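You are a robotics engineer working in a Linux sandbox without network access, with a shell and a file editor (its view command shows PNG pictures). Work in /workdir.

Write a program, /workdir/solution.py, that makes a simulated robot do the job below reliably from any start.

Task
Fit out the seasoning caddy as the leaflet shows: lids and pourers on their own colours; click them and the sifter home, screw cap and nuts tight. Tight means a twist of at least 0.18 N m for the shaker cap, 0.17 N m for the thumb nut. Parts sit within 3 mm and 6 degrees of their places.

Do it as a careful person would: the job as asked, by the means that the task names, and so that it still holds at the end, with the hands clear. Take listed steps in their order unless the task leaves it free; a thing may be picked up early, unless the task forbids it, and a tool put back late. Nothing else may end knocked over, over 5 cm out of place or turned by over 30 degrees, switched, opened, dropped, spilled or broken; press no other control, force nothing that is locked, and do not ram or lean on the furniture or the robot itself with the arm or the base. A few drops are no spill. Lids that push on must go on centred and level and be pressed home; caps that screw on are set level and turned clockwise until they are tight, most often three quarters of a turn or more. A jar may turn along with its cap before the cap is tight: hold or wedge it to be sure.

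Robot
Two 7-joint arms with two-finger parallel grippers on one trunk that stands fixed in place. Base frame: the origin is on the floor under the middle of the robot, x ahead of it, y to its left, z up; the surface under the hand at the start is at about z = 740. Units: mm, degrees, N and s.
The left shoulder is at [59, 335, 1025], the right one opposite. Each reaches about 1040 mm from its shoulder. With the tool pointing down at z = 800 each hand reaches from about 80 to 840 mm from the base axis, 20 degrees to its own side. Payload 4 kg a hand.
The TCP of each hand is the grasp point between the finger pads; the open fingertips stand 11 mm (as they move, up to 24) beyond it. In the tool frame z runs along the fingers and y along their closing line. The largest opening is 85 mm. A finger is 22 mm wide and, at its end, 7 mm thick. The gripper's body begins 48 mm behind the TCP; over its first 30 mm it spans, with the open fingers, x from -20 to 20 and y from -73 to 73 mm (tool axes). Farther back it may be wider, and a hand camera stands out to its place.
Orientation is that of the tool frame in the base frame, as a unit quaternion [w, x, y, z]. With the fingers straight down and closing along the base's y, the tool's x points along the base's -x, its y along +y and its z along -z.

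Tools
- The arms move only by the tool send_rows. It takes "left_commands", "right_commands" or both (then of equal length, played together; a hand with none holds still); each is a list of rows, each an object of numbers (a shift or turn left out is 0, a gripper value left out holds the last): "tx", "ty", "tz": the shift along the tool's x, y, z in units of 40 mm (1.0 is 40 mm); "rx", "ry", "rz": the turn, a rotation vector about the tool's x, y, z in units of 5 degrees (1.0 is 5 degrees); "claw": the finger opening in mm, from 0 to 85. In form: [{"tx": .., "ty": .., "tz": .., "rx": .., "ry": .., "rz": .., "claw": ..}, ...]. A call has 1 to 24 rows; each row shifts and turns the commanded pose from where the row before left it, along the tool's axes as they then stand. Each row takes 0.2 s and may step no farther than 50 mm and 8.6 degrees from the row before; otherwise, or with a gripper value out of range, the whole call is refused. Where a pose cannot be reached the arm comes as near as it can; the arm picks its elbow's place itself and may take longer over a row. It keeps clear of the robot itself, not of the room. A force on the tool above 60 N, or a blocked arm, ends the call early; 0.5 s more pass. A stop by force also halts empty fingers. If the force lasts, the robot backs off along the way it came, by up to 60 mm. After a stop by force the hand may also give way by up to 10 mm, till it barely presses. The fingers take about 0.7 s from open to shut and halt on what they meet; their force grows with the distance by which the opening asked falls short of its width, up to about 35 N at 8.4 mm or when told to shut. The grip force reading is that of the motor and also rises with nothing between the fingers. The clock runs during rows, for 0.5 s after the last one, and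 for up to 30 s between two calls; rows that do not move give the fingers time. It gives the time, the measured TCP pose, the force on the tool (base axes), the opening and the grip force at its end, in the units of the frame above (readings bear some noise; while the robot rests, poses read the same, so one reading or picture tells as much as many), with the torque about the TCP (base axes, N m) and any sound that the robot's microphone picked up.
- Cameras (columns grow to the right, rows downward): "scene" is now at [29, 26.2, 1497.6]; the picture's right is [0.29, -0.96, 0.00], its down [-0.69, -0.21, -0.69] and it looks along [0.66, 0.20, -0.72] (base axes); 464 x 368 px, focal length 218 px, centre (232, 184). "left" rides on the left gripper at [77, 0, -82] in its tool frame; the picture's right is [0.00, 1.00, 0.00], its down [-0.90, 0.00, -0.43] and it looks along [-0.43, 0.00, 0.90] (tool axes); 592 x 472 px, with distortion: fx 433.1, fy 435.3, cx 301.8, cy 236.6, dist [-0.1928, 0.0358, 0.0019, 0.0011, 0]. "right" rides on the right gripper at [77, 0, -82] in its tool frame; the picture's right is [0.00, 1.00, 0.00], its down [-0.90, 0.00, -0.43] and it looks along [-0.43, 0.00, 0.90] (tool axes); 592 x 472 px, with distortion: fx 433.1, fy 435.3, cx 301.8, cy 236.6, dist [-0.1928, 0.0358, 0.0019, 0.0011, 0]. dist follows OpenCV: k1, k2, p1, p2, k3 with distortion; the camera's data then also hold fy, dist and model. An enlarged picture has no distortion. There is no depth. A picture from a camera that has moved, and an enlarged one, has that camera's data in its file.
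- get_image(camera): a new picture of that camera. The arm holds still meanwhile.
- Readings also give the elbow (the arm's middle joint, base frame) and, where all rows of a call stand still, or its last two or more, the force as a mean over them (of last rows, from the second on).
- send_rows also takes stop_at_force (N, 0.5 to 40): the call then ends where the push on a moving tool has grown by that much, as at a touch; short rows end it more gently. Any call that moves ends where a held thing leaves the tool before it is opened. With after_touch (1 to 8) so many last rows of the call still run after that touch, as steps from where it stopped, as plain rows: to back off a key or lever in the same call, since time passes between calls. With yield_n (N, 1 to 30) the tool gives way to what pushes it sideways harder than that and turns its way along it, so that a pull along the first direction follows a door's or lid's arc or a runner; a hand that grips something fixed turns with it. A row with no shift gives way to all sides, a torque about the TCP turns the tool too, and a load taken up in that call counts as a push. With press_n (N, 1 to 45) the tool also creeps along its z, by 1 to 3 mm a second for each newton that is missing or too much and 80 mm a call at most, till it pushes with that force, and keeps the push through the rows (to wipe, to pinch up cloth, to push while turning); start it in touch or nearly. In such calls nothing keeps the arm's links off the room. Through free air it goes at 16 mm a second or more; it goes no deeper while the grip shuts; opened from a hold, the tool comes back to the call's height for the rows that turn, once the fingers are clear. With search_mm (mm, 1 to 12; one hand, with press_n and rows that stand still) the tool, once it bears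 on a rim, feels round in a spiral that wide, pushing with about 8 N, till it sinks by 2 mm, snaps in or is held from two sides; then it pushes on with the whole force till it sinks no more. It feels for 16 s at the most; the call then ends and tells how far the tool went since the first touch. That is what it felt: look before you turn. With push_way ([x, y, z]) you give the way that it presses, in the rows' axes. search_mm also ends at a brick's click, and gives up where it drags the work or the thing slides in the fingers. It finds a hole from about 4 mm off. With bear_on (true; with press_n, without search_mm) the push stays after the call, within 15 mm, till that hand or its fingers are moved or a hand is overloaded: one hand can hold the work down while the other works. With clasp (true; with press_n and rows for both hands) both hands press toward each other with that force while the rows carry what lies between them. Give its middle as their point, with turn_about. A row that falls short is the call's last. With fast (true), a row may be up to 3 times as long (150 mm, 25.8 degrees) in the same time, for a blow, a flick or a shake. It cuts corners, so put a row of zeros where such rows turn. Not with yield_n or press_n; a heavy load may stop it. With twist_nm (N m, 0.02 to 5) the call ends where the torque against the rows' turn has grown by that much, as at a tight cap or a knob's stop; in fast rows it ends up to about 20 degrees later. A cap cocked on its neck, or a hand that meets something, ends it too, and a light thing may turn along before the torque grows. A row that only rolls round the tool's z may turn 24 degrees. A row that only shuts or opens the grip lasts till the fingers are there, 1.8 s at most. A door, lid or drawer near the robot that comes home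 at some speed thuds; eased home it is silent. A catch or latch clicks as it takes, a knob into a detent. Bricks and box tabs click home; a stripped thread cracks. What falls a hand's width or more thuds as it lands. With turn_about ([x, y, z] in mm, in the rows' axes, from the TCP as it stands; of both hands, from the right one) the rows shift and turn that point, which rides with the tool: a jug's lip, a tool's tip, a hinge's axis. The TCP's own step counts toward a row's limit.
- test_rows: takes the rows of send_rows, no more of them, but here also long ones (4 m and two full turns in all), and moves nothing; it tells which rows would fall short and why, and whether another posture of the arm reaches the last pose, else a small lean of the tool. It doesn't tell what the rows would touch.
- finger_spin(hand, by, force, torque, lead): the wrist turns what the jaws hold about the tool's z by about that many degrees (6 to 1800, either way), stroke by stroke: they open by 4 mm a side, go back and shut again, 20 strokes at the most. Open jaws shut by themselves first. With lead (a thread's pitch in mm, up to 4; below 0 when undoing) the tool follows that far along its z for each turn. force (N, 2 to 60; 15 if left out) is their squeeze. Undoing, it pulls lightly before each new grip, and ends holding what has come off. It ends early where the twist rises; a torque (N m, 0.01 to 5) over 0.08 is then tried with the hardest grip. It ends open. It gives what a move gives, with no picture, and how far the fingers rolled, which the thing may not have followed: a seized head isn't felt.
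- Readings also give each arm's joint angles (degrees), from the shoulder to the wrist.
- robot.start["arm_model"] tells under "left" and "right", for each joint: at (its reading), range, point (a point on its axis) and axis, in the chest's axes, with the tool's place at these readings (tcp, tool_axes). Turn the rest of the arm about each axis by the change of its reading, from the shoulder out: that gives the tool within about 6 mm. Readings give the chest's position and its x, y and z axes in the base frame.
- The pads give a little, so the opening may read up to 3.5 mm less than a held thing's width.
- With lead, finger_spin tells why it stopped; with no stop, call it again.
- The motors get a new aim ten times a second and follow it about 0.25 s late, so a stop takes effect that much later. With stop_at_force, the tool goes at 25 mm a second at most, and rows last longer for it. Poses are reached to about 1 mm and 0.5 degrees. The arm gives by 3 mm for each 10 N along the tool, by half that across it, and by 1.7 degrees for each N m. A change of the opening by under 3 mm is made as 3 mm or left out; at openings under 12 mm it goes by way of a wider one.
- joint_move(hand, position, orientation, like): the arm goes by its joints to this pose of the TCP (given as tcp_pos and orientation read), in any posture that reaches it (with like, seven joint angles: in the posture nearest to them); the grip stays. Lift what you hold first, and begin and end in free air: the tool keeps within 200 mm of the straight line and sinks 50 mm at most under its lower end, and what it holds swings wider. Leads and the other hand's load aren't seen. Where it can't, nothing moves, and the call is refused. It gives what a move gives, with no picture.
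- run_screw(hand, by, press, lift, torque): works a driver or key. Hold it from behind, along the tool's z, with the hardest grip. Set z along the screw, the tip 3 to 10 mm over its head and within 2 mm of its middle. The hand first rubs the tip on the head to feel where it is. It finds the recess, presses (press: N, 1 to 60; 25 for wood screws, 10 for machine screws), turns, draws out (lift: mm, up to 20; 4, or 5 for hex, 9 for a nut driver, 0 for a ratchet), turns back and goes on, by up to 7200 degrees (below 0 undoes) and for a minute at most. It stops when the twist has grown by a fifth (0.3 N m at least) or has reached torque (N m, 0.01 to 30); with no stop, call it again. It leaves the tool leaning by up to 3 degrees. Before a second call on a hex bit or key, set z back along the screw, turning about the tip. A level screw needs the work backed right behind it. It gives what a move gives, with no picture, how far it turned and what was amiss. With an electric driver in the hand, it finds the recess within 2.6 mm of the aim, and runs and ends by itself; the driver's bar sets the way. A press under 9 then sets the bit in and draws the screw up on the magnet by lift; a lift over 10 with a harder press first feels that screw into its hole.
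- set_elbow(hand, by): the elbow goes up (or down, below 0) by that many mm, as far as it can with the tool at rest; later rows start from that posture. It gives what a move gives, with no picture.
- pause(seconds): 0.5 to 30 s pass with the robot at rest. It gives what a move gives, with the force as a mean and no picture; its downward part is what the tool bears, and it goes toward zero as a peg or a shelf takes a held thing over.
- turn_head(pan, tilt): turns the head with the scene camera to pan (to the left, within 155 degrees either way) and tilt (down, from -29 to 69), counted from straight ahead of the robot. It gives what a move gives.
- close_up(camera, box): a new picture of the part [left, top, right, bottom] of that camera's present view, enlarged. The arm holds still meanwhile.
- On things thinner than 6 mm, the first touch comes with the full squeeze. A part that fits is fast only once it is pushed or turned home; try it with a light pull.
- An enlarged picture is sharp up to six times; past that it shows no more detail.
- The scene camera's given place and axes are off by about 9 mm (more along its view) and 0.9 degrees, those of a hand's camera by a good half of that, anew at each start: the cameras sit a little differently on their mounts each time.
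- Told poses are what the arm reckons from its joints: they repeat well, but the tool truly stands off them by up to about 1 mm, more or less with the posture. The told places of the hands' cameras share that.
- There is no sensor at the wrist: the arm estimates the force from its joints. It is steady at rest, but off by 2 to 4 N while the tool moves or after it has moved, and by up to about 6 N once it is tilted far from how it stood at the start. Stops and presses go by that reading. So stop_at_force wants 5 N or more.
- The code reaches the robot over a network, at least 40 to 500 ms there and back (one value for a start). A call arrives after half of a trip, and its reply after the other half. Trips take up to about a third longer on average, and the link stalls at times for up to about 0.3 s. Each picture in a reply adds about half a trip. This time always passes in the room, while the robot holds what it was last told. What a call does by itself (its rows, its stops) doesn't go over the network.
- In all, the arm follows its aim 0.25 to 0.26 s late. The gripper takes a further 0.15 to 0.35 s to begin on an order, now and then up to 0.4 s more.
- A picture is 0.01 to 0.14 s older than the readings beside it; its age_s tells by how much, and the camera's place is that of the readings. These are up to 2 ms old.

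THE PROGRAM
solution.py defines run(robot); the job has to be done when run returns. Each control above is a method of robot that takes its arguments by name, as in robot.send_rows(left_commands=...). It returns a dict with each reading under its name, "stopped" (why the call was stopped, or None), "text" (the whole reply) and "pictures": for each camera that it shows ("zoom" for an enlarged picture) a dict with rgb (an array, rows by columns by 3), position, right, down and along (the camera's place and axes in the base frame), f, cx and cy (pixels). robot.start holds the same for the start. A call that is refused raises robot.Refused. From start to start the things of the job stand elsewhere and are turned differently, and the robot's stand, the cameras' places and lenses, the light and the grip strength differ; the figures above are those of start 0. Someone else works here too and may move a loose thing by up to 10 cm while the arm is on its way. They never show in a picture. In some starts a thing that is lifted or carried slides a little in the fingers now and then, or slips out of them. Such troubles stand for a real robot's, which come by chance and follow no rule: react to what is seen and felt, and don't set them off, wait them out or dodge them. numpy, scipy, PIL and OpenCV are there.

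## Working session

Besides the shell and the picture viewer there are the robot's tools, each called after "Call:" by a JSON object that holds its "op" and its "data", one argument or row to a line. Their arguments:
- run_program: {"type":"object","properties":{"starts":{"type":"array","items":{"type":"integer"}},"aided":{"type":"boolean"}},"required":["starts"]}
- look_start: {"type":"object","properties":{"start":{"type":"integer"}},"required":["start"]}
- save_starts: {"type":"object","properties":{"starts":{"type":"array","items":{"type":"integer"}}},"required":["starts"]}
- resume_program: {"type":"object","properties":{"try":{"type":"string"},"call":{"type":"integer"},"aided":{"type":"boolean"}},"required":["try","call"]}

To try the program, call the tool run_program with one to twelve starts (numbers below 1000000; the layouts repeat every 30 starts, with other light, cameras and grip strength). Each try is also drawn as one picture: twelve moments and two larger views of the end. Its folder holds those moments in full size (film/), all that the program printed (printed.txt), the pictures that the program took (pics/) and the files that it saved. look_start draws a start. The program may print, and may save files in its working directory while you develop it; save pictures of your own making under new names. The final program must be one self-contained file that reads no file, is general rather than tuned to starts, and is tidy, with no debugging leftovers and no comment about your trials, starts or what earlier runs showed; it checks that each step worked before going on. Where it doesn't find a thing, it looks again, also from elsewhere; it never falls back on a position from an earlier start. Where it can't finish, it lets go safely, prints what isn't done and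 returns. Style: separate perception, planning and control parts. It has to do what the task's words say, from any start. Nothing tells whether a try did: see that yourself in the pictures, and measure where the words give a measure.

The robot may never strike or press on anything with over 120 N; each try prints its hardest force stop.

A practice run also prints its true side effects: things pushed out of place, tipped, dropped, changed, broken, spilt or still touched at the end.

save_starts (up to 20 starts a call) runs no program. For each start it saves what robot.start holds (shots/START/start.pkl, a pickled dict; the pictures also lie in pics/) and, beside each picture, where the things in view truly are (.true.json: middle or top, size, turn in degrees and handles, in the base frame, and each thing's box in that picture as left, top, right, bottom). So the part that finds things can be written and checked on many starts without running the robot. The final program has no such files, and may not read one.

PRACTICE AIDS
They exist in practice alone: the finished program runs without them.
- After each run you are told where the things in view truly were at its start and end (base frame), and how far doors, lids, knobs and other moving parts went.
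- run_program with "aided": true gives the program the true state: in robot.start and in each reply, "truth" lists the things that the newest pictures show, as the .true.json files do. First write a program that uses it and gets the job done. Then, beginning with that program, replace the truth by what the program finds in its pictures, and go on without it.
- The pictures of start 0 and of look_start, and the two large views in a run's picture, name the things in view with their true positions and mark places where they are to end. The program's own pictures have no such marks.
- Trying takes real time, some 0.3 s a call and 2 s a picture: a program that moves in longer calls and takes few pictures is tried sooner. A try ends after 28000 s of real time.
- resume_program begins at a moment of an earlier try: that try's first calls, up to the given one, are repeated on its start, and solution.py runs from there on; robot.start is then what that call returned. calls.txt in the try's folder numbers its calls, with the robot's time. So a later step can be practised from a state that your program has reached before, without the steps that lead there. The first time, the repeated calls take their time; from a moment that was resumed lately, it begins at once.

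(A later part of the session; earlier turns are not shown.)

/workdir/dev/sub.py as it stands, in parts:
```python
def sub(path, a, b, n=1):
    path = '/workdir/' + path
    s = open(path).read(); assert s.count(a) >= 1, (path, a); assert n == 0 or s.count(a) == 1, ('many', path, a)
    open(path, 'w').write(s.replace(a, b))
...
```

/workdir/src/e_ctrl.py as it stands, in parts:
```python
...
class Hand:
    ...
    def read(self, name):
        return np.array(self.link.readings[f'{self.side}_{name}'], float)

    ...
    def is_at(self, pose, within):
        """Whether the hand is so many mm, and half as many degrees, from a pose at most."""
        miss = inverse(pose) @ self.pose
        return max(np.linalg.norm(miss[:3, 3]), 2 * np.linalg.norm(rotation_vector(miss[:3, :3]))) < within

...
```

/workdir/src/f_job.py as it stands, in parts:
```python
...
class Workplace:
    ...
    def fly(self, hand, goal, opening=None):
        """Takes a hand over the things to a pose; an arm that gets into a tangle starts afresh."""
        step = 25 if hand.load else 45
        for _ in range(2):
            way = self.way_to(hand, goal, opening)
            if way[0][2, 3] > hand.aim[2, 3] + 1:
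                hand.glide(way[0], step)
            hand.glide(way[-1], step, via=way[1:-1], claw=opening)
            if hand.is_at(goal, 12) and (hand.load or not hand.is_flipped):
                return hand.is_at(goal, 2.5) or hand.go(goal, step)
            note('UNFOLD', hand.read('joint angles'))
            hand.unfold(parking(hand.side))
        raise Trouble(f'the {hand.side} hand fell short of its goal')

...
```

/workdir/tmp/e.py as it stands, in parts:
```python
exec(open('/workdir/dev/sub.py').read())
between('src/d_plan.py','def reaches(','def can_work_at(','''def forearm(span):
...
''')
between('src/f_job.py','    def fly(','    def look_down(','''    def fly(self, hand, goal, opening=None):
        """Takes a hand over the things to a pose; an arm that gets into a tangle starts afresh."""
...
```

```bash
cd /workdir && cat src/d_plan.py
```

```text
# ====================================================================== planning: the arms' ways

DOWN = np.diag([-1.0, 1.0, -1.0])
SHOULDER = {'left': np.array([59.0, 335.0, 1025.0]), 'right': np.array([59.0, -335.0, 1025.0])}
UPPER_ARM, FOREARM, WRIST = 421.0, 315.0, 309.0        # the last from the wrist to the TCP
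FOLDED = 262.0                                         # how near the wrist may come to the shoulder
SAG = 12.0                                             # room for a load to sink in the fingers
OTHER = {'left': 'right', 'right': 'left'}


def pointing(yaw, lean=0.0):
    """Tool axes: down, turned by yaw, and leaning so that the camera comes on top."""
    return rotation(Z * yaw) @ rotation(Y * lean) @ DOWN


def bearing(side, position):
    return heading(position[:2] - SHOULDER[side][:2])


def nearest_side(position):
    return min(SHOULDER, key=lambda side: np.linalg.norm(SHOULDER[side][:2] - position[:2]))


def easy_yaw(side, position):
    """The tool's yaw at which the arm's last joint is halfway between its stops."""
    return bearing(side, position) + (165 if side == 'left' else -165)


def coordinates(side, pose):
    """A tool pose as its position, its yaw (counted between the last joint's stops) and its tilt's x and y."""
    tilt = swing(-Z, pose[:3, 2])
    yaw = heading((rotation(tilt).T @ pose[:3, :3] @ DOWN)[:, 0])
    return np.array([*pose[:3, 3], nearest_angle(yaw, easy_yaw(side, pose[:3, 3])), *tilt[:2]])


def pose_at(six):
    return frame(six[:3], rotation((*six[4:], 0)) @ pointing(six[3]))


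def awkwardness(side, pose):
    """How far the arm's last joint is from its middle."""
    return abs(coordinates(side, pose)[3] - easy_yaw(side, pose[:3, 3]))


def span_of(side, pose):
    """The way from the shoulder to the wrist."""
    return pose[:3, 3] - WRIST * pose[:3, 2] - SHOULDER[side]


def forearm(span):
    """The way from the elbow to the wrist, with the elbow up."""
    length = np.linalg.norm(span)
    along = min((UPPER_ARM ** 2 - FOREARM ** 2 + length ** 2) / (2 * length), UPPER_ARM)
    return span - along * unit(span) - np.sqrt(UPPER_ARM ** 2 - along ** 2) * unit(Z - span * span[2] / length ** 2)


def wrist_pitch(side, pose):
    """How far the tool is bent down from the forearm's line. Near zero the wrist may flip over."""
    span = span_of(side, pose)
    outward = unit(span * (1, 1, 0))
    return np.subtract(*(heading((-way[2], way @ outward)) for way in (forearm(span), pose[:3, 2])))


def reaches(side, pose):
    """Whether an arm gets to a pose with some room left in its joints."""
    span = span_of(side, pose)
    return (280 < np.linalg.norm(span) < 712 and angle_between(forearm(span), pose[:3, 2]) < 108
            and awkwardness(side, pose) < 150)


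def can_work_at(side, pose):
    """Whether a hand can come to a pose along its fingers, and lift something from there."""
    return all(reaches(side, at) for at in (pose, backed_off(pose, 70), shifted(pose, Z * 90)))


def paced(waypoints, step, turn_step):
    """Coordinates at an even pace through waypoints, without the first."""
    change = np.diff(waypoints, axis=0)
    turn = np.abs(change[:, 3]) + np.linalg.norm(change[:, 4:], axis=1)
    time = np.cumsum([0, *np.maximum(np.linalg.norm(change[:, :3], axis=1) / step, turn / turn_step) + 1e-9])
    ticks = np.linspace(0, time[-1], max(int(np.ceil(time[-1] - 1e-6)), 1) + 1)[1:]
    return np.stack([np.interp(ticks, time, column) for column in np.transpose(waypoints)], 1)


def path(side, poses, step, turn_step=8.0):
    """Poses along straight moves through the given ones, without the first; they skirt the shoulder."""
    waypoints = [coordinates(side, pose) for pose in poses]
    way = paced(waypoints, step, turn_step)
    spans = np.array([span_of(side, pose_at(six)) for six in way])
    lack = np.maximum(FOLDED - np.linalg.norm(spans, axis=1, keepdims=True), 0)
    if lack.any():
        way[:, :3] += lack * unit(spans)
        way = paced([waypoints[0], *way], step, turn_step)
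    return [pose_at(six) for six in way]


def backed_off(pose, by):
    return shifted(pose, -by * pose[:3, 2])


def parking(side):
    spot = np.array([430.0, 540.0 if side == 'left' else -400.0, TABLE + 270])
    return frame(spot, pointing(bearing(side, spot) + 180, 10))


def camera_toward(point, distance, axes):
    """The hand's pose with these axes from which its camera looks at a point."""
    return frame(point - axes @ (CAMERA[:3, 3] + distance * CAMERA[:3, 2]), axes)


def camera_over(side, spot, height):
    """The hand's pose from which its camera looks down on a spot: straight, unless that is out of reach."""
    poses = [camera_toward(np.array([spot[0], spot[1], TABLE]), height, pointing(bearing(side, spot) + 180, lean))
             for lean in (25.5, 33, 40, 50)]
    return next((pose for pose in poses if reaches(side, pose)), poses[-1])


def obstacle_points(things):
    return np.vstack([np.zeros((0, 3))] + [apply(thing.pose, thing.model.cloud) for thing in things])


def clearance(boxes, pose, points):
    """The gap between boxes that ride with a pose and the points; gaps over 20 count as 20."""
    local = apply(inverse(pose), points)
    close = ((local > boxes[:, 0].min(0) - 20) & (local < boxes[:, 1].max(0) + 20)).all(1)
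    return min(gap_to_boxes(boxes, local[close]), 20.0)


def lift_needed(boxes, pose, points, margin=14.0):
    """How far boxes that ride with a pose have to rise to pass over the points and the table."""
    corners = apply(pose, corners_of(boxes))
    under = ((points > corners.min(0) - 2 * margin) & (points < corners.max(0) + 2 * margin))[:, :2].all(1)
    enter, leave = spans_in_boxes(boxes, apply(inverse(pose), points[under]), -pose[None, 2, :3], margin)
    return max(leave[leave > enter].max(initial=-np.inf), TABLE + margin - corners[:, 2].min())


class Ground:
    """The part of the table that the things were found on, as a grid."""

    PITCH = 15.0

    def __init__(self, things):
        places = np.array([thing.position[:2] for thing in things])
        self.low, self.high = places.min(0) - (10, 90), places.max(0) + (0, 90)
        self.nodes = np.stack(np.meshgrid(*map(np.arange, self.low, self.high, [self.PITCH] * 2)), -1).reshape(-1, 2)
        self.links = KDTree(self.nodes).sparse_distance_matrix(KDTree(self.nodes), 1.5 * self.PITCH).tocsr()

    def contains(self, points, margin):
        return bool(((points[..., :2] > self.low - margin) & (points[..., :2] < self.high + margin)).all())

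    def room(self, points):
        """For each node the distance to the nearest thing."""
        return KDTree(points[:, :2]).query(self.nodes)[0]

    def track(self, start, goal, points):
        """A way between two spots that passes over free table where it can, and keeps off the front edge."""
        cost = 1 + np.clip(40 - self.room(points), 0, 30) / 6 + np.clip(self.low[0] + 40 - self.nodes[:, 0], 0, 40) / 15
        first, node = KDTree(self.nodes).query([start, goal])[1]
        before = csgraph.dijkstra(self.links.multiply(cost), indices=first, return_predecessors=True)[1]
        track = [goal]
        while node != first and before[node] != first:
            node = before[node]
            track.append(self.nodes[node])
        track = np.array([start, *reversed(track)])
        for _ in range(4):
            track[1:-1] = (track[:-2] + track[1:-1] + track[2:]) / 3
        return track

    def free_spots(self, points, near, side):
        """Roomy places, apart from each other and not far from `near`, for that hand and the left one."""
        worth = np.minimum(self.room(points), 100) - np.linalg.norm(self.nodes - near[:2], axis=1) / 12
        worth[self.nodes[:, 0] < self.low[0] + 40] = -np.inf
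        for shoulder, reach in ((SHOULDER['left'], 740), (SHOULDER[side], 740 if side == 'left' else 700)):
            worth[np.linalg.norm(self.nodes - shoulder[:2], axis=1) > reach] = -np.inf
        spots = []
        while len(spots) < 6 and np.isfinite(worth.max()):
            spots.append(np.array([*self.nodes[worth.argmax()], TABLE]))
            worth[np.linalg.norm(self.nodes - spots[-1][:2], axis=1) < 70] = -np.inf
        return spots


def route(side, start, goal, bodies, points, track=None):
    """Poses that lead a hand over everything, from straight above the start to straight above the goal.

    bodies: the hand and its load, each as boxes and their pose in the tool frame.
    track: a way across the table for the last of the bodies, along which it stays low.
    """
    ends = np.array([coordinates(side, start), coordinates(side, goal)])
    if track is None:
        way = np.vstack([ends[:1], paced(ends, 15, 8)])
    else:
        done = np.cumsum([0, *np.linalg.norm(np.diff(track, axis=0), axis=1) + 1e-6])
        share = np.linspace(0, 1, max(len(track), len(paced(ends, 15, 8)) + 1))
        way = ends[0] + share[:, None] * (ends[1] - ends[0])
        on_track = np.stack([np.interp(share, done / done[-1], column) for column in track.T], 1)
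        way[:, :2] += on_track - np.array([(pose_at(six) @ bodies[-1][1])[:2, 3] for six in way])
    least = way[:, 2] + [max(lift_needed(boxes, pose_at(six) @ at, points) for boxes, at in bodies) for six in way]
    least = np.maximum(least, way[:, 2]) if track is None else least + SAG
    least[[0, -1]] = np.maximum(least[[0, -1]], ends[:, 2])
    apart = np.abs(np.subtract.outer(*[np.arange(len(way))] * 2))
    way[:, 2] = (least - 12 * np.maximum(apart - 2, 0)).max(1)
    return [pose_at(six) for six in way]


def viewpoints(side, spot, distance, things, count=5):
    """Poses from which a hand's camera sees a spot from sides that differ as much as they can."""
    points, hand = obstacle_points(things), gripper_model(85)
    poses = [camera_toward(spot, distance, pointing(bearing(side, spot) + 180 + yaw, lean))
             for lean in (25.5, 52, 0, 40) for yaw in (0, -35, 35, -65, 65, -100, 100)]
    poses = [pose for pose in poses
             if reaches(side, pose) and wrist_pitch(side, pose) > 12 and lift_needed(hand, pose, points) < 0]
    sights = [(pose @ CAMERA)[:3, 3] - spot for pose in poses]
    blocked = [hidden(spot + sight, spot[None] + 25 * unit(sight), things)[0] for sight in sights]
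    picked = [0] if poses else []
    while len(picked) < min(count, len(poses)):
        apart = [min(angle_between(sight, sights[index]) for index in picked) for sight in sights]
        picked.append(int(np.argmax(np.where(blocked, 0.2, 1) * apart)))
    return sorted((poses[index] for index in picked), key=lambda pose: coordinates(side, pose)[3])


# ====================================================================== planning: grips

# the hand, the tool's pose in the part's frame, the part's width there, and the opening to come with
Grasp = namedtuple('Grasp', 'side pose width opening')

# for each model: its width between the pads, and the least height of the fingertips over its foot
GRIPS = {POT: (56, 45), CRUET: (54, 45), SHAKER: (54, 45), POURER: (25.4, 8.5), LID: (18, 12.5), SIFTER: (43, 6),
         CAP: (51.4, 9), NUT: (24.4, 7), LONG_DIVIDER: (6, 22), SHORT_DIVIDER: (6, 22), HANDLE: (22, 99)}

# for each round model: the heights at which it can be pinched across, and its width there
WAISTS = {POT: ((20, 56), (34, 56), (48, 56)), CRUET: ((22, 54), (36, 54), (50, 54), (85, 24)),
          SHAKER: ((22, 54), (36, 54), (52, 54), (74, 43)), POURER: ((14, 25.4),), LID: ((19.6, 18), (8, 56)),
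          SIFTER: ((9, 43),), CAP: ((11, 51.4),), NUT: ((8, 24.4),)}


def usual_grasps(model, lean):
    """The tool's poses, in an upright part's frame, for a grip from above with that lean."""
    width, lowest = GRIPS[model]
    if model is HANDLE:
        ways = [rotation(X * lean * sign) @ DOWN for sign in (1, -1)]
        return [frame(Z * GRIP_HEIGHT - axes[:, 2] * (fingertip(width) - 14), axes) for axes in ways]
    ways = [pointing(0, lean * sign) for sign in ((1,) if isinstance(model, Lathe) else (1, -1))]
    spot = Z * (lowest + 12 * np.cos(np.radians(lean)) + 11 * np.sin(np.radians(lean))) - X * 22 * (model is SHORT_DIVIDER)
    return [frame(spot - axes[:, 2] * (fingertip(width) - 12), axes) for axes in ways]


def plan_transfer(thing, goal, points, sides, leans):
    """The most upright and roomy way to take a standing thing to its goal.

    Returns the grasp and the goal, turned about its own axis to suit, or None if there is no way.
    """
    width = GRIPS[thing.model][0]
    yaws = [standing((0, 0, 0), yaw) for yaw in range(0, 360, 10 if isinstance(thing.model, Lathe) else 180)]

    def room(side, pose, margin):
        if not all(reaches(side, shifted(pose, Z * up)) for up in (0, 150 if thing.model is HANDLE else 100)):
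            return -99
        near = points[(np.linalg.norm(points[:, :2] - pose[:2, 3], axis=1) < 160) & (points[:, 2] > pose[2, 3] - 45)]
        return min(clearance(gripper_model(width + margin), pose, near), 10) - awkwardness(side, pose) / 60

    best, best_worth = None, -np.inf
    for lean, side in itertools.product(leans, sides):
        if best_worth > 13 - lean / 3:
            break
        for grasp in usual_grasps(thing.model, lean):
            at_pick, at_place = ([room(side, pose @ yaw @ grasp, margin) for yaw in yaws]
                                 for pose, margin in ((thing.pose, 16), (goal, 10)))
            least = min(max(at_pick), max(at_place))
            worth = least + 0.2 * (max(at_pick) + max(at_place)) - lean / 3
            if least > -2 and worth > best_worth:
                pick, place = yaws[np.argmax(at_pick)], yaws[np.argmax(at_place)]
                best, best_worth = (Grasp(side, pick @ grasp, width, width + 16), goal @ place @ inverse(pick)), worth
    return best


def plan_hold(jar, points):
    """The right hand's pose for holding a jar from the side, under its cap and over the dividers."""
    def worth(pose):
        poses = [backed_off(pose, back) for back in (0, 20, 45, 70)]
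        if not all(reaches('right', at) for at in poses):
            return -99
        gaps = [clearance(gripper_model(66), at, points) for at in poses]
        return min(gaps) + 0.1 * min(gaps[2:]) + angle_between(-Z, pose[:3, 2]) / 10

    ways = [pointing(yaw, lean) for yaw in range(190, 280, 5) for lean in (70, 75, 80)]
    best = max((frame(jar.position + Z * 60 - axes[:, 2] * 9, axes) for axes in ways), key=worth)
    return best if worth(best) > 7 else None


def plan_upright(spot, opening, points):
    """The left hand's upright pose at a spot that has the most room."""
    poses = [frame(spot, pointing(bearing('left', spot) + turn)) for turn in range(90, 271, 10)]
    return max(poses, key=lambda pose: min(clearance(gripper_model(opening), pose, points), 10)
               - awkwardness('left', pose) / 100)


def slotting(model):
    """A divider's way into its slot, in stages, as poses in the frame of its goal.

    One end goes in first and feels for its wall, so that the other is sure to clear its own.
    On its way down each end sways from side to side, to find the gap between its ribs.
    """
    def pose(along, first_height, second_height, first_sway, second_sway):
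        turn = np.array([0, second_height - first_height, first_sway - second_sway]) / np.ptp(model.cloud[:, 0])
        return frame((along, (first_sway + second_sway) / 2, (first_height + second_height) / 2), rotation(np.degrees(turn)))

    stages, before = [], None
    for *place, sways, swings in ((-2.5, 41, 51, (0, 0), 1), (-2.5, 22, 32, (2.5, 0), 15), (1.8, 22, 32, (0, 0), 1),
                                  (2.3, 22, 22, (0, 2.5), 9), (1.9, 3, 3, (0, 0), 1), (1.9, -0.5, -0.5, (0, 0), 1)):
        between = np.linspace(before or place, place, swings + 1)[1:-1]
        stages.append([*(pose(*at, *np.multiply(sways, (-1) ** k)) for k, at in enumerate(between)), pose(*place, 0, 0)])
        before = place
    return stages


def pinches(model):
    """Where a part can be pinched, each as a point, the closing line and the width there."""
    if isinstance(model, Lathe):
        ends = [(way * 16 + Z * 32, Z * sign, 64) for way in circle(12) for sign in (1, -1)] if model is POT else []
        return ends + [(Z * height, way, width) for height, width in WAISTS[model] for way in circle(24)]
    if model is HANDLE:
        legs = [((111.5 * end, 0, 60), X * sign, 18) for end, sign in SIDES]
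        return legs + [(Z * GRIP_HEIGHT, way, 22) for way in np.roll(circle(24), 1, axis=1)]
    places = (-80, -56, -18, 0, 18, 56, 80) if model is LONG_DIVIDER else (-58, -40, -18, 18, 40, 58)
    return [pinch for x in places for sign in (1, -1)
            for pinch in (((x, 0, 10), Y * sign, 6), ((x, 0, 32), Y * sign, 6), ((x, 0, 21), Z * sign, 42))]


Rescue = namedtuple('Rescue', 'pick rest meeting taker', defaults=(None, None))


class RescuePlanner:
    """Finds ways to stand a fallen thing up on free table, or to bring it a step closer to that.

    A Rescue has the grasp to pick it by and the pose to leave it in. Where one hand can't turn it
    far enough, it also has the thing's pose at which the hands meet, and the grasp of the second.
    play: by how much the fingers come wider than the thing.
    """

    def __init__(self, thing, points, ground, play):
        self.thing, self.model, self.points, self.ground, self.play = thing, thing.model, points, ground, play
        self.spots = {side: ground.free_spots(points, thing.position, side) for side in SHOULDER}
        self.grasps, worth = [], []
        turns = Rotation.from_rotvec(np.outer(range(0, 360, 15), Y), degrees=True).as_matrix()
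        for point, closing, width in pinches(self.model):
            across = unit(np.cross(closing, np.eye(3)[np.argmin(np.abs(closing) + (0, 2e-3, 1e-3 if self.model is HANDLE else -1e-3))]))
            off_centre = np.linalg.norm(point - bounds(self.model).mean(0))
            for axes, bite in itertools.product(np.stack([across, closing, np.cross(across, closing)], 1) @ turns, (2, 6, 11)):
                self.grasps.append(Grasp(None, frame(point - axes[:, 2] * (fingertip(width) - bite), axes), width, width + play))
                worth.append(bite / 2 - off_centre / 12)
        self.poses, self.worth = np.array([grasp.pose for grasp in self.grasps]), np.array(worth)
        outlines = {width: corners_of(self.sweep(width)) for width in {grasp.width for grasp in self.grasps}}
        self.outlines = np.array([outlines[grasp.width] for grasp in self.grasps])
        self.upright = self.ease(shifted(self.poses, Z * TABLE))
        self.standing_rest, self.can_pick = functools.cache(self.standing_rest), functools.cache(self.can_pick)

    def sweep(self, width):
        """The hand's boxes while it shuts on something of that width."""
        return np.vstack([gripper_model(width + 1)[4:], gripper_model(width + self.play)])

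    def ease(self, tools):
        """For each grasp, at these tool poses: the higher, the more upright; -inf where the table is in the way."""
        lowest = np.einsum('nkj,nj->nk', self.outlines, tools[:, 2, :3]).min(1) + tools[:, 2, 3]
        lean = np.degrees(np.arccos(np.clip(-tools[:, 2, 2], -1, 1)))
        return np.where((lowest > TABLE + 0.5) & (lean < 72), -(lean / 25) ** 2 - 3 * np.abs(tools[:, 2, 1]), -np.inf)

    def is_clear(self, grasp, pose, points):
        """Whether the hand can come to a grasp of the thing at that pose, and shut, without meeting the points."""
        tool, least = pose @ grasp.pose, self.play / 3 - 3.5
        return clearance(self.sweep(grasp.width), tool, points) > least and all(
            clearance(gripper_model(grasp.opening), backed_off(tool, back), points) > least for back in (15, 35, 60))

    def fits(self, grasp):
        """Whether a grasp touches the thing with the pads alone."""
        return clearance(gripper_model(grasp.width + 2), grasp.pose, self.model.cloud) > 0.3 and all(
            clearance(gripper_model(grasp.opening), backed_off(grasp.pose, back), self.model.cloud) > 1 for back in (8, 20, 40))

    def can_pick(self, index):
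        return self.fits(self.grasps[index]) and self.is_clear(self.grasps[index], self.thing.pose, self.points)

    def ranked(self, ease):
        order = np.argsort(-(self.worth + ease))
        return order[np.isfinite(ease[order])]

    def picks(self, ease):
        """The grasps that the thing can be picked by, in the order of their worth with that ease."""
        first = nearest_side(self.thing.position)
        for index in self.ranked(self.ease(self.thing.pose @ self.poses) + ease):
            for side in (first, OTHER[first]):
                if can_work_at(side, self.thing.pose @ self.poses[index]) and self.can_pick(index):
                    yield index, self.grasps[index]._replace(side=side)

    def rest(self, index, side, attitudes):
        """A pose on a free spot, in the first of the attitudes that suits, that a hand can leave the thing in."""
        grasp, body = self.grasps[index], bounds(self.model)[None]
        for axes, spot in itertools.product(attitudes, self.spots[side]):
            axes = rotation(Z * bearing(side, spot)) @ axes
            pose = frame(spot - (axes @ body[0].mean(0)) * (1, 1, 0) - Z * (self.model.cloud @ axes[2]).min(), axes)
            if (can_work_at(side, pose @ grasp.pose) and self.ground.contains(apply(pose, corners_of(body)), 25)
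                    and clearance(body, pose, self.points) > 15 and self.is_clear(grasp, pose, self.points)):
                return pose
        return None

    def standing_rest(self, index, side):
        """A place to stand the thing up in, with the last joint near its middle if that can be."""
        spot = np.array([600, SHOULDER[side][1], TABLE])
        yaws = sorted(range(0, 360, 20), key=lambda yaw: awkwardness(side, standing(spot, yaw) @ self.poses[index]))
        return self.rest(index, side, [rotation(Z * yaw) for yaw in yaws])

    def stand_up(self):
        for index, grasp in itertools.islice(self.picks(self.upright), 40):
            rest = self.standing_rest(index, grasp.side)
            if rest is not None:
                yield Rescue(grasp, rest)

    def lay_down(self):
        """Ways to lay the thing on its side, with its top toward the shoulder as far as that can be."""
        ups = unit(-self.poses[:, :3, 2] * ((1, 1, 0) if isinstance(self.model, Lathe) else Y) + 1e-6 * Y)
        lying = np.stack([np.tile(-Z, (len(ups), 1)), np.cross(ups, -Z), ups], 1)
        tools = self.poses.copy()
        tools[:, :3] = lying @ self.poses[:, :3]
        tools[:, 2, 3] += TABLE + self.model.cloud[:, 1].max()
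        for yaws in ((0, -25, 25), (-60, 60, -100, 100, -140, 140, 180)):
            for index, grasp in itertools.islice(self.picks(self.ease(tools)), 30):
                rest = self.rest(index, grasp.side, [rotation(Z * yaw) @ lying[index] for yaw in yaws])
                if rest is not None:
                    yield Rescue(grasp, rest)

    def hand_over(self):
        from_above = np.where(self.poses[:, 2, 2] < -0.95, self.upright, -np.inf)
        takers = [index for index in self.ranked(from_above)[:80] if self.fits(self.grasps[index])]
        for _, grasp in itertools.islice(self.picks(0), 30):
            giver = apply(grasp.pose, np.vstack([box_points(corners, 7) for corners in self.sweep(grasp.width)]))
            for index in takers:
                taker = self.grasps[index]._replace(side=OTHER[grasp.side])
                if all(clearance(self.sweep(taker.width), backed_off(taker.pose, back), giver) > 6 for back in (0, 25, 60)):
                    meeting, rest = self.meeting(grasp, taker), self.standing_rest(index, taker.side)
                    if meeting is not None and rest is not None:
                        yield Rescue(grasp, rest, meeting, taker)
                        break

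    def meeting(self, *grasps):
        """The thing's pose in the air at which both hands reach their grasps, each from its own side."""
        left, right = (grasp.pose for grasp in sorted(grasps, key=lambda grasp: grasp.side))
        level = frame(axes=rotation(swing(right[:3, 2] - left[:3, 2], Y))) @ frame(-bounds(self.model).mean(0))
        options = []
        for roll in range(0, 360, 15):
            pose = frame((540, 0, TABLE + 200), rotation(Y * roll)) @ level
            tools = [(grasp.side, backed_off(pose @ grasp.pose, back)) for grasp in grasps for back in (0, 70)]
            if all(tool[2, 2] < 0.1 and reaches(side, tool) for side, tool in tools):
                options.append((max(awkwardness(side, tool) + 200 * tool[2, 2] for side, tool in tools), pose, tools))
        if not options:
            return None
        _, pose, tools = min(options, key=lambda option: option[0])
        bodies = [(gripper_model(85), tool) for _, tool in tools] + [(bounds(self.model)[None], pose)]
        return shifted(pose, Z * max(lift_needed(*body, self.points, 30) for body in bodies))

    def plans(self):
        """A few plans of each kind, the simplest kind first."""
        kinds = [self.stand_up, self.lay_down, self.hand_over]
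        if self.model in (LID, SIFTER, LONG_DIVIDER, SHORT_DIVIDER):
            kinds = [self.stand_up, self.hand_over, self.lay_down]
        for kind in kinds:
            yield from itertools.islice(kind(), 6)
```

```bash
cd /workdir && cat dev/x13.py dev/hooks.py dev/build.py dev/lg.sh
```

```text
def trial(job, hand, divider, goal, six, sway):
    goal = job.bring(hand, goal, job.tray, 64)
    seen, support = divider_seen(job.side_view(goal[:3, 3] + Z * 45, 45, 70, 300), divider, hand.pose @ hand.grip, job.known(), (0,))
    slide = inverse(divider.pose) @ seen
    hand.grip = hand.grip @ frame(slide[:3, 3] * (1, 0, 1), rotation(rotation_vector(slide[:3, :3]) * Y))
    res = 'ok'; out = []
    for k, way in enumerate(slotting(divider.model)[:5]):
        way = [offset(six) @ p for p in (way if sway else way[-1:])]
        tools = [goal @ pose @ inverse(hand.grip) for pose in way]
        stopped = hand.move(tools[-1], 1.5, 0.4, via=tools[:-1], touching=True, stop_at_force=12)
        at = (inverse(goal) @ hand.pose @ hand.grip)[:3, 3]; out.append((at - way[-1][:3, 3]).round(1))
        if at[2] > max(way[-1][2, 3] + 2.5, 6) or stopped: res = 'FAIL%d' % k; break
    hand.resync(); hand.move(shifted(hand.aim, Z * (70 - at[2])), 4)
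    note('TRIAL', divider.name[:5], 'sway' if sway else 'plain', six[[0, 1, 5]], res, *out[1:4])
    return goal
def EXPERIMENT(job, robot):
    r = np.random.default_rng(int(job.tray.position[0] * 100))
    for divider, step, place in job.steps()[:2]:
        hand, goal = job.take(divider, job.tray.pose @ place, ['left'], (0, 10, 20))
        local = inverse(job.tray.pose) @ goal
        for k in range(3):
            six = np.array([r.uniform(-0.8, 0.8), r.choice([-1, 1]), 0, 0, 0, r.choice([-0.4, 0.4])]) * (k > 0) * (1 + 0.5 * (k == 2))
            for sway in (0, 1): trial(job, hand, divider, job.tray.pose @ local, six, sway)
        take = job.take; job.take = lambda *a: (hand, job.tray.pose @ local)
        try: job.fit_divider(divider, place)
        finally: job.take = take
    h = job.left; sp = np.array([750., 400, 760])
    for yaw, lean in ((-100, 52), (-35, 52), (0, 52), (35, 52), (65, 52)):
        job.travel(h, camera_toward(sp, 340, pointing(bearing('left', sp) + 180 + yaw, lean)), 85); h.look()
    job.travel(h, frame((672, 429, 873), pointing(156))); h.look()
    job.travel(h, frame((607, 194, 900), pointing(93))); h.look()


# ---- dev hooks
import pickle, time, traceback, os
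np.set_printoptions(suppress=True, precision=2, linewidth=200)
_log = open('log.txt', 'w'); _n = [0, 0, 0.0]; _t0 = time.time()
def note(*a):
    print('[%d p%d %.0fs]' % (_n[0], _n[1], _n[2]), *[('%.2f' % x if isinstance(x, (float, np.floating)) else x) for x in a], file=_log, flush=True)
class Spy:
    def __init__(s, r): s.r = r; s.start = r.start; s.Refused = r.Refused
    def __getattr__(s, name):
        def call(**k):
            _n[0] += 1; rep = getattr(s.r, name)(**k); _n[2] = rep.get('t', _n[2])
            if name == 'get_image': TRUTH[0] = rep.get('truth')
            extra = [l for l in rep['text'].split('\n') if l and not l.startswith(('t:', 'left_', 'right_', 'chest', 'head', 'left joints', 'right joints', 'stops so far'))]
            if (extra or rep['stopped']) and name not in ('get_image', 'close_up'): note('  <' + name + '>', rep['stopped'], '|', ' / '.join(extra)[:300])
            return rep
        return call
TRUTH = [None]
def truth_of(*names):
    t = TRUTH[0]
    if t is None: return ''
    t = t.get('things', t) if isinstance(t, dict) else t
    return [(x['name'], x.get('centre'), x.get('yaw'), x.get('tilt')) for x in t if any(n in x['name'] for n in names)]
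NAMES={'black cruet':'soy','green cruet':'vinegar','shaker':'chilli shaker','blue pot':'salt pot','pink pot':'sugar pot','yellow pot':'pepper pot'}
def truth_near(thing):
    r = truth_of(NAMES.get(thing.name, thing.name.split()[-1] if thing.model in (POURER, LID, NUT) else thing.name))
    return r and [x[1:] for x in r]
_look = Hand.look
def _saving_look(self, *a, **k):
    v = _look(self, *a, **k); _n[1] += 1
    os.makedirs('v', exist_ok=True)
    sp = unit(span_of(self.side, self.pose)); el = self.read('elbow') - SHOULDER[self.side]; el = el - sp * (el @ sp); up = unit(Z - sp * sp[2])
    note('  posture', self.side, round(np.degrees(np.arctan2(np.cross(up, el) @ sp, up @ el))), self.read('joint angles').round().astype(int), round(coordinates(self.side, self.pose)[3] - easy_yaw(self.side, self.pose[:3, 3])), round(wrist_pitch(self.side, self.pose)))
    cv2.imwrite('v/%03d.png' % _n[1], v.rgb[..., ::-1])
    j = JOB[0]
    pickle.dump(dict(side=self.side, tool=v.tool, opening=v.opening, mount=self.mount, focal=v.focal, centre=v.centre, lens=v.lens,
                     load=self.load and j.things.index(self.load), grip=self.grip, poses=[t.pose for t in j.things], rack=j.rack.pose, lost=[t.is_lost for t in j.things], call=_n[0]), open('v/%03d.pkl' % _n[1], 'wb'))
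    return v
Hand.look = _saving_look
JOB = [None]
_init = Job.__init__
def _job_init(self, robot):
    _init(self, robot); JOB[0] = self
Job.__init__ = _job_init
def checkpoint(job, thing):
    k = [s[0] for s in job.steps()].index(thing) if thing else 19
    note('=========== step', k, thing and thing.name, 'call', _n[0], 'real', round(time.time() - _t0))
    order = lambda l: [job.things.index(t) for t in l]
    pickle.dump(dict(poses=[t.pose for t in job.things + [job.rack, job.leaflet]], ground=job.ground.__dict__, riders=[order(t.riders) for t in job.things], shorts=order(job.shorts), nuts=order(job.nuts), n=list(_n),
                     hands={s: (h.mount, h.camera_shift, h.aim) for s, h in job.hands.items()}), open('cp%d.pkl' % k, 'wb'))
    if k >= STOP: raise SystemExit
def restore(job, path):
    d = pickle.load(open(path, 'rb'))
    for t, p in zip(job.things + [job.rack, job.leaflet], d['poses']): t.pose = p
    for t, r in zip(job.things, d['riders']):
        for i in r: job.things[i].mount_on(t)
    job.ground = Ground(job.things)
    if 'ground' in d: job.ground.__dict__.update(d['ground'])
    job.shorts = [job.things[i] for i in d['shorts']]; job.nuts = [job.things[i] for i in d['nuts']]; _n[:] = d['n']
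    for s, (m, c, a) in d['hands'].items(): job.hands[s].mount, job.hands[s].camera_shift, job.hands[s].aim = m, c, a
_run = run
def run(robot):
    robot = Spy(robot)
    try:
        if RESUME:
            _survey, _steps = Job.survey, Job.steps
            job = Job(robot); restore(job, '/workdir/runs/%s/cp%d.pkl' % RESUME)
            if EXPERIMENT: EXPERIMENT(job, robot)
            else:
                for thing, step, where in job.steps()[RESUME[1]:]:
                    checkpoint(job, thing); job.carry_out(thing, step, where)
                checkpoint(job, None); job.centre_jars(); job.leave()
        elif EXPERIMENT:
            job = Job(robot); job.survey(); checkpoint(job, job.long); EXPERIMENT(job, robot)
        else: _run(robot)
    except SystemExit: pass
    except Exception:
        note(traceback.format_exc()); print(traceback.format_exc().strip().split('\n')[-1][:200])
    note('END real', round(time.time() - _t0))
EXPERIMENT = None
import sys,glob,re
# build.py [stop=N] [resume=run:step] [exp=file] | final
a=dict(x.split('=') if '=' in x else (x,1) for x in sys.argv[1:])
src=''.join(open(f).read() for f in sorted(glob.glob('/workdir/src/[a-f]_*.py')))
if 'final' in a:
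    import ast
    t=ast.parse(src); L=src.split('\n'); drop=set()
    for n in ast.walk(t):
        if isinstance(n,ast.Expr) and isinstance(n.value,ast.Call) and getattr(n.value.func,'id','') in('note','checkpoint'): drop|=set(range(n.lineno-1,n.end_lineno))
    src='\n'.join(l for i,l in enumerate(L) if i not in drop).rstrip()+'\n'
else:
    r=a.get('resume'); src+=open('/workdir/dev/hooks.py').read()
    src+='STOP=%d\nRESUME=%r\n'%(int(a.get('stop',99)),r and (r.split(':')[0],int(r.split(':')[1])))
    if 'exp' in a: src+=open(a['exp']).read()
compile(src,'s','exec'); open('/workdir/solution.py','w').write(src)
#!/bin/bash
# lg.sh RUN [grep -v pattern]
grep -v "None | stops so far" /workdir/runs/$1/log.txt | grep -v "${2:-zzzz}" | sed 's/^\[\([0-9]*\) p\([0-9]*\) [0-9]*s\]/\1 p\2/; s/  */ /g' | cut -c1-${W:-150} | head -${N:-140}
```

```bash
cd /workdir && cat dev/sub.py && python3 - <<'E'
exec(open('dev/sub.py').read())
sub('src/f_job.py',"if hand.is_at(goal, 12) and (hand.load or not hand.is_flipped):","if hand.is_at(way[-1], 12) and (hand.load or not hand.is_flipped):")
E
python3 dev/build.py exp=dev/x13.py
```

```text
def sub(path, a, b, n=1):
    path = '/workdir/' + path
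    s = open(path).read(); assert s.count(a) >= 1, (path, a); assert n == 0 or s.count(a) == 1, ('many', path, a)
    open(path, 'w').write(s.replace(a, b))
def between(path, a, b, new):
    path = '/workdir/' + path
    s = open(path).read(); i = s.index(a); j = s.index(b, i) if b else len(s)
    open(path, 'w').write(s[:i] + new + s[j:])
```

Call:
{"op": "run_program", "data": {
  "starts": [3,12,14,16],
  "aided": true
}}

```text
start 3: the program ran to its end; ended at 767 s after 318 calls; force stops 0; side effects: none; picture: runs/038_start3/film.png
truly, at the start (base frame, mm): caddy tray middle [578.0, 203.0, 764.0], turned -96.0 degrees; long divider middle [571.0, 441.0, 767.0], turned -23.0 degrees; short divider middle [588.0, 479.0, 767.0], turned -23.0 degrees; short divider middle [604.0, 518.0, 767.0], turned -23.0 degrees; salt pot middle [704.0, -239.0, 772.0], turned -92.0 degrees; sugar pot middle [662.0, -44.0, 772.0], turned -90.0 degrees; pepper pot middle [716.0, -149.0, 772.0], turned -88.0 degrees; soy cruet middle [828.0, -124.0, 785.0], turned -90.0 degrees; vinegar cruet middle [767.0, -17.0, 785.0], turned -86.0 degrees; chilli shaker middle [787.0, -255.0, 780.0], turned -122.0 degrees; carrying handle middle [759.0, 220.0, 801.0], turned -94.0 degrees; pot lid middle [576.0, -120.0, 753.0], turned -77.0 degrees; pot lid middle [620.0, -249.0, 753.0], turned -69.0 degrees; pot lid middle [581.0, -34.0, 753.0], turned -91.0 degrees; pourer middle [447.0, -50.0, 755.0], turned -93.0 degrees; pourer middle [509.0, -113.0, 755.0], turned -114.0 degrees
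truly, at the end (base frame, mm): caddy tray middle [571.0, 224.0, 764.0], turned -88.0 degrees; long divider middle [572.0, 224.0, 767.0], turned -88.0 degrees; short divider middle [571.0, 259.0, 767.0], turned 2.0 degrees; short divider middle [604.0, 517.0, 767.0], turned -23.0 degrees; salt pot middle [704.0, -239.0, 772.0], turned -92.0 degrees; sugar pot middle [662.0, -44.0, 772.0], turned -90.0 degrees; pepper pot middle [716.0, -149.0, 772.0], turned -88.0 degrees; soy cruet middle [828.0, -124.0, 785.0], turned -90.0 degrees; vinegar cruet middle [767.0, -17.0, 785.0], turned -86.0 degrees; chilli shaker middle [787.0, -255.0, 780.0], turned -122.0 degrees; carrying handle middle [759.0, 220.0, 801.0], turned -94.0 degrees; pot lid middle [576.0, -120.0, 753.0], turned -77.0 degrees; pot lid middle [620.0, -249.0, 753.0], turned -69.0 degrees; pot lid middle [581.0, -34.0, 753.0], turned -91.0 degrees; pourer middle [447.0, -50.0, 755.0], turned -93.0 degrees; pourer middle [509.0, -113.0, 755.0], turned -114.0 degrees
<run_path>.Trouble: the left hand fell short of its goal

start 12: the program ran to its end; ended at 711 s after 300 calls; force stops 0; side effects: caddy cross0 is still touched; picture: runs/038_start12/film.png
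truly, at the start (base frame, mm): caddy tray middle [607.0, 194.0, 764.0], turned -87.0 degrees; long divider middle [669.0, 431.0, 767.0], turned -23.0 degrees; short divider middle [685.0, 469.0, 767.0], turned -23.0 degrees; short divider middle [702.0, 508.0, 767.0], turned -23.0 degrees; salt pot middle [686.0, -228.0, 772.0], turned -99.0 degrees; sugar pot middle [691.0, -36.0, 772.0], turned -80.0 degrees; pepper pot middle [723.0, -151.0, 772.0], turned -88.0 degrees; soy cruet middle [801.0, -131.0, 785.0], turned -102.0 degrees; vinegar cruet middle [805.0, -49.0, 785.0], turned -90.0 degrees; chilli shaker middle [897.0, -106.0, 780.0], turned -119.0 degrees; carrying handle middle [749.0, 181.0, 801.0], turned -85.0 degrees; pot lid middle [623.0, -123.0, 753.0], turned -106.0 degrees; pot lid middle [593.0, -230.0, 753.0], turned -116.0 degrees; pot lid middle [602.0, -29.0, 753.0], turned -93.0 degrees; pourer middle [463.0, -23.0, 755.0], turned -106.0 degrees; pourer middle [533.0, -124.0, 755.0], turned -68.0 degrees
truly, at the end (base frame, mm): caddy tray middle [594.0, 206.0, 764.0], turned -86.0 degrees; long divider middle [594.0, 206.0, 767.0], turned -86.0 degrees; short divider middle [595.0, 242.0, 790.0], turned 3.0 degrees; short divider middle [702.0, 507.0, 767.0], turned -23.0 degrees; salt pot middle [686.0, -228.0, 772.0], turned -99.0 degrees; soy cruet middle [801.0, -131.0, 785.0], turned -102.0 degrees; vinegar cruet middle [805.0, -49.0, 785.0], turned -90.0 degrees; chilli shaker middle [897.0, -106.0, 780.0], turned -119.0 degrees; carrying handle middle [749.0, 181.0, 801.0], turned -85.0 degrees; pourer middle [463.0, -23.0, 755.0], turned -106.0 degrees; shaker cap middle [595.0, 640.0, 751.0], turned -94.0 degrees; thumb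 nut middle [536.0, 523.0, 748.0], turned -103.0 degrees; thumb nut middle [450.0, 532.0, 748.0], turned -103.0 degrees; slotted stand middle [685.0, 469.0, 748.0], turned -113.0 degrees; leaflet middle [990.0, 187.0, 873.0], turned -90.0 degrees
<run_path>.Trouble: it did not go into its slot

start 14: the program ran to its end; ended at 848 s after 325 calls; force stops 0; side effects: none; picture: runs/038_start14/film.png
truly, at the start (base frame, mm): caddy tray middle [566.0, 204.0, 764.0], turned -106.0 degrees; long divider middle [625.0, 426.0, 767.0], turned 3.0 degrees; short divider middle [622.0, 468.0, 767.0], turned 3.0 degrees; short divider middle [620.0, 510.0, 767.0], turned 3.0 degrees; salt pot middle [675.0, -227.0, 772.0], turned -111.0 degrees; sugar pot middle [680.0, -30.0, 772.0], turned -90.0 degrees; pepper pot middle [713.0, -134.0, 772.0], turned -100.0 degrees; soy cruet middle [830.0, -133.0, 785.0], turned -87.0 degrees; vinegar cruet middle [772.0, -12.0, 785.0], turned -69.0 degrees; chilli shaker middle [786.0, -254.0, 780.0], turned -91.0 degrees; carrying handle middle [777.0, 245.0, 801.0], turned -93.0 degrees; pot lid middle [578.0, -130.0, 753.0], turned -101.0 degrees; pot lid middle [571.0, -259.0, 753.0], turned -102.0 degrees; pot lid middle [604.0, -29.0, 753.0], turned -83.0 degrees; pourer middle [453.0, -33.0, 755.0], turned -123.0 degrees; pourer middle [464.0, -128.0, 755.0], turned -59.0 degrees
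truly, at the end (base frame, mm): caddy tray middle [589.0, 178.0, 764.0], turned -109.0 degrees; long divider middle [589.0, 178.0, 767.0], turned -109.0 degrees; short divider middle [601.0, 213.0, 767.0], turned -19.0 degrees; short divider middle [620.0, 510.0, 767.0], turned 3.0 degrees; salt pot middle [675.0, -227.0, 772.0], turned -111.0 degrees; sugar pot middle [680.0, -30.0, 772.0], turned -90.0 degrees; pepper pot middle [713.0, -134.0, 772.0], turned -100.0 degrees; soy cruet middle [830.0, -133.0, 785.0], turned -87.0 degrees; vinegar cruet middle [772.0, -12.0, 785.0], turned -69.0 degrees; chilli shaker middle [786.0, -254.0, 780.0], turned -91.0 degrees; carrying handle middle [777.0, 245.0, 801.0], turned -93.0 degrees; pot lid middle [578.0, -130.0, 753.0], turned -101.0 degrees; pot lid middle [571.0, -259.0, 753.0], turned -102.0 degrees; pot lid middle [604.0, -29.0, 753.0], turned -83.0 degrees; pourer middle [453.0, -33.0, 755.0], turned -123.0 degrees; pourer middle [464.0, -128.0, 755.0], turned -59.0 degrees
<run_path>.Trouble: the left hand fell short of its goal

start 16: the program ran to its end; ended at 386 s after 169 calls; force stops 0; side effects: caddy long is still touched; picture: runs/038_start16/film.png
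truly, at the start (base frame, mm): caddy tray middle [569.0, 223.0, 764.0], turned -87.0 degrees; long divider middle [683.0, 441.0, 767.0], turned -3.0 degrees; short divider middle [685.0, 483.0, 767.0], turned -3.0 degrees; short divider middle [687.0, 525.0, 767.0], turned -3.0 degrees; salt pot middle [758.0, -149.0, 772.0], turned -86.0 degrees; sugar pot middle [700.0, -40.0, 772.0], turned -95.0 degrees; pepper pot middle [663.0, -162.0, 772.0], turned -92.0 degrees; soy cruet middle [847.0, -99.0, 785.0], turned -90.0 degrees; vinegar cruet middle [782.0, -7.0, 785.0], turned -92.0 degrees; chilli shaker middle [810.0, -231.0, 780.0], turned -99.0 degrees; carrying handle middle [747.0, 202.0, 801.0], turned -78.0 degrees; pot lid middle [587.0, -109.0, 753.0], turned -89.0 degrees; pot lid middle [682.0, -252.0, 753.0], turned -61.0 degrees; pot lid middle [610.0, -3.0, 753.0], turned -77.0 degrees; pourer middle [454.0, -45.0, 755.0], turned -73.0 degrees; pourer middle [543.0, -32.0, 755.0], turned -104.0 degrees
truly, at the end (base frame, mm): caddy tray middle [568.0, 239.0, 764.0], turned -86.0 degrees; long divider middle [569.0, 240.0, 774.0], turned -86.0 degrees; short divider middle [685.0, 483.0, 767.0], turned -3.0 degrees; short divider middle [687.0, 525.0, 767.0], turned -3.0 degrees; soy cruet middle [847.0, -99.0, 785.0], turned -90.0 degrees; vinegar cruet middle [782.0, -7.0, 785.0], turned -92.0 degrees; chilli shaker middle [810.0, -231.0, 780.0], turned -99.0 degrees; carrying handle middle [747.0, 202.0, 801.0], turned -78.0 degrees; pot lid middle [610.0, -3.0, 753.0], turned -77.0 degrees; shaker cap middle [718.0, 612.0, 751.0], turned -91.0 degrees; thumb nut middle [606.0, 639.0, 748.0], turned -88.0 degrees; thumb nut middle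 [534.0, 472.0, 748.0], turned -113.0 degrees; slotted stand middle [685.0, 483.0, 748.0], turned -93.0 degrees; leaflet middle [956.0, 292.0, 873.0], turned -81.0 degrees
<run_path>.Trouble: it does not sit in its slot
```

```bash
cd /workdir && for s in 3 12 14 16; do echo "== $s"; grep "TRIAL\|UNFOLD\|Trouble" runs/038_start$s/log.txt | sed 's/^\[\([0-9]*\) p\([0-9]*\) [0-9]*s\]/\1 p\2/; s/  */ /g' | cut -c1-150; done
```

```text
== 3
63 p19 TRIAL long plain [ 0. -0. 0.] ok [-0. -0.6 -0.9] [-0.1 0.2 -0.1] [-0.1 -0.3 -0.7]
81 p21 TRIAL long sway [ 0. -0. 0.] ok [ 0.5 -0.6 0.3] [-0.4 0.2 0.4] [ 0.3 -0.1 0.5]
96 p23 TRIAL long plain [ 0.65 1. -0.4 ] ok [-0.4 -0.5 0.1] [-0.8 0.1 -0.1] [ 0. -0.1 0.1]
114 p25 TRIAL long sway [ 0.65 1. -0.4 ] ok [ 0.3 -0.8 0.2] [-0.5 -0.7 0.2] [-0.1 -0.9 -0. ]
128 p27 TRIAL long plain [-1.07 -1.5 0.6 ] FAIL3 [ 0.3 0.1 -0.3] [-0.7 -0.5 -0.2] [-0. -0.7 2.5]
146 p29 TRIAL long sway [-1.07 -1.5 0.6 ] ok [-0.5 0.7 0.6] [-0.5 0.6 0. ] [-0.1 -0.5 0.4]
194 p37 TRIAL short plain [-0. -0. -0.] ok [-0.4 -0.1 -0.2] [-0.8 0.1 -0.1] [ 0.3 0.2 -0.4]
214 p39 TRIAL short sway [-0. -0. -0.] ok [-0. -0. -0.1] [-0.8 0.4 -0. ] [-0.5 -0.2 0.1]
229 p41 TRIAL short plain [-0.27 -1. 0.4 ] ok [-0.3 -0. 0.5] [-0.3 -0.1 0.1] [ 0.2 -0.3 -0.1]
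249 p43 TRIAL short sway [-0.27 -1. 0.4 ] ok [-0.1 -0.8 -0.1] [-0.3 -0.1 -0.2] [-0.2 -1. -0. ]
263 p45 TRIAL short plain [-0.9 1.5 -0.6] FAIL3 [-0. -0.2 0. ] [-1. -0. 0.5] [-0.7 0. 5.4]
283 p47 TRIAL short sway [-0.9 1.5 -0.6] ok [ 0.1 -0.5 -0.4] [ 0.2 0.1 -0.3] [ 0.1 -0.4 -0.5]
313 p51 UNFOLD [-28.2 77. -32.8 2.5 -8.4 113.3 89.1]
316 p51 UNFOLD [-33.1 69.9 -8.1 8.9 -23.9 116.5 75.6]
 raise Trouble(f'the {hand.side} hand fell short of its goal')
<run_path>.Trouble: the left hand fell short of its goal
== 12
63 p19 TRIAL long plain [-0. -0. -0.] ok [-0.1 0.5 0.1] [-0.9 0.3 0.2] [ 0.3 -0. 0.2]
81 p21 TRIAL long sway [-0. -0. -0.] ok [ 0.4 -0.7 -0.5] [-1.1 -0.3 -0.1] [ 0.4 -0.8 0.4]
96 p23 TRIAL long plain [-0.39 -1. 0.4 ] ok [ 0.3 0.4 -0.8] [-0.1 -0.1 -0.1] [ 0.8 0.1 -0.3]
114 p25 TRIAL long sway [-0.39 -1. 0.4 ] ok [ 0.1 -0.5 -0.5] [-0. -0.1 -0.6] [-0.1 -0.7 -0.4]
129 p27 TRIAL long plain [ 0.23 -1.5 -0.6 ] ok [ 0.6 -0.2 1.8] [-1.8 0.5 1.5] [ 0.5 0.8 -0. ]
147 p29 TRIAL long sway [ 0.23 -1.5 -0.6 ] FAIL4 [-0.4 -0.5 1.8] [-1.4 -0.3 1.1] [-0.2 -0.4 0.9]
195 p37 TRIAL short plain [-0. 0. 0.] ok [ 0.5 -0.2 0.4] [-1. 0.7 0.7] [-0.3 0.1 0.3]
215 p39 TRIAL short sway [-0. 0. 0.] ok [ 0.7 0.7 -0. ] [-0.1 0.7 0. ] [ 0.4 -0. 0.5]
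229 p41 TRIAL short plain [-0.18 -1. -0.4 ] FAIL3 [ 0.1 0.4 -0.1] [-0.5 0.3 0.1] [-0.3 0.8 4.3]
248 p43 TRIAL short sway [-0.18 -1. -0.4 ] FAIL3 [ 0.2 -0.2 -0.6] [0.3 0.1 0.1] [-0.3 -0.5 3.4]
262 p45 TRIAL short plain [-0.95 1.5 0.6 ] FAIL3 [ 0.1 -0.2 -0.7] [ 0.2 -0.3 -0.1] [-0.8 0.3 4.4]
282 p47 TRIAL short sway [-0.95 1.5 0.6 ] ok [ 0.1 0.2 -0.5] [-0.5 0.6 -0.3] [ 0. -0.2 -0.3]
 raise Trouble('it did not go into its slot')
<run_path>.Trouble: it did not go into its slot
== 14
63 p19 TRIAL long plain [-0. -0. 0.] ok [0.1 0.3 0.3] [-0.5 0.3 0.1] [-0.5 0.1 0.2]
81 p21 TRIAL long sway [-0. -0. 0.] ok [-0.2 -0.4 -0.1] [-1.1 0.5 -0.2] [-0.4 0.4 -0.9]
96 p23 TRIAL long plain [-0.64 1. -0.4 ] ok [0.2 0.3 0.3] [-0.4 0.1 0.1] [0.1 0.4 0. ]
115 p25 TRIAL long sway [-0.64 1. -0.4 ] ok [0.1 0.3 0.1] [-0.9 0. 0.4] [-0.3 0.1 -0.4]
130 p27 TRIAL long plain [0.24 1.5 0.6 ] FAIL4 [-0.2 0.4 1.6] [-1.2 0.4 1. ] [0.1 0.3 0.4]
148 p29 TRIAL long sway [0.24 1.5 0.6 ] ok [ 0.2 -0.3 0.5] [ 0.2 -0.1 0.3] [-0.4 0.2 0.6]
198 p37 TRIAL short plain [-0. -0. 0.] ok [ 0.5 -0. -0.1] [ 0.2 0.1 -0.2] [ 0.5 0.1 -0.2]
218 p39 TRIAL short sway [-0. -0. 0.] ok [ 1. -0.3 1. ] [0.5 0.3 0.7] [ 0. -0.3 0.4]
233 p41 TRIAL short plain [ 0.75 -1. -0.4 ] ok [-0.1 0.6 -0.3] [-0.4 0.3 -0.1] [0.5 0.6 0.6]
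253 p43 TRIAL short sway [ 0.75 -1. -0.4 ] ok [ 0.1 -0.9 -0.7] [-0.3 -0.4 -0.9] [ 0.5 -1.6 -1. ]
268 p45 TRIAL short plain [ 1.15 1.5 -0.6 ] ok [ 0.5 -0.4 0.2] [ 0.2 0.3 -0.8] [ 0.6 0.5 -0. ]
290 p47 TRIAL short sway [ 1.15 1.5 -0.6 ] ok [-0.3 0. 0. ] [-0.5 1. -0.2] [ 0.1 -0. 0.2]
320 p51 UNFOLD [-28.6 75.8 -40.8 6.7 -1.2 110.4 89. ]
323 p51 UNFOLD [-32.9 69.6 -7.2 9.4 -24.6 116.5 76. ]
 raise Trouble(f'the {hand.side} hand fell short of its goal')
<run_path>.Trouble: the left hand fell short of its goal
== 16
62 p19 TRIAL long plain [ 0. 0. -0.] ok [-0.5 -0.9 0.4] [-0.7 -0.4 0.5] [-0.2 -0.4 0.4]
80 p21 TRIAL long sway [ 0. 0. -0.] ok [ 0.3 -0.7 0.1] [-1.2 -0.4 -0.2] [ 0.2 -0.3 0.2]
95 p23 TRIAL long plain [ 0.01 -1. 0.4 ] ok [ 0.5 -0.1 -0.5] [-0.3 0.1 -0. ] [ 0. 0.4 -0.2]
113 p25 TRIAL long sway [ 0.01 -1. 0.4 ] ok [ 0.2 -0.3 0.5] [-0.4 0.4 0.2] [ 0.7 -0.2 0.1]
128 p27 TRIAL long plain [-0.66 -1.5 -0.6 ] FAIL4 [-0.1 0.4 -0.4] [-0.5 -0. 0.2] [-0.3 -0.4 2.2]
150 p29 TRIAL long sway [-0.66 -1.5 -0.6 ] FAIL4 [-0. 0.5 -0.3] [-0.2 -0.2 0.2] [0.1 0.4 0.7]
 raise Trouble('it does not sit in its slot')
<run_path>.Trouble: it does not sit in its slot
```

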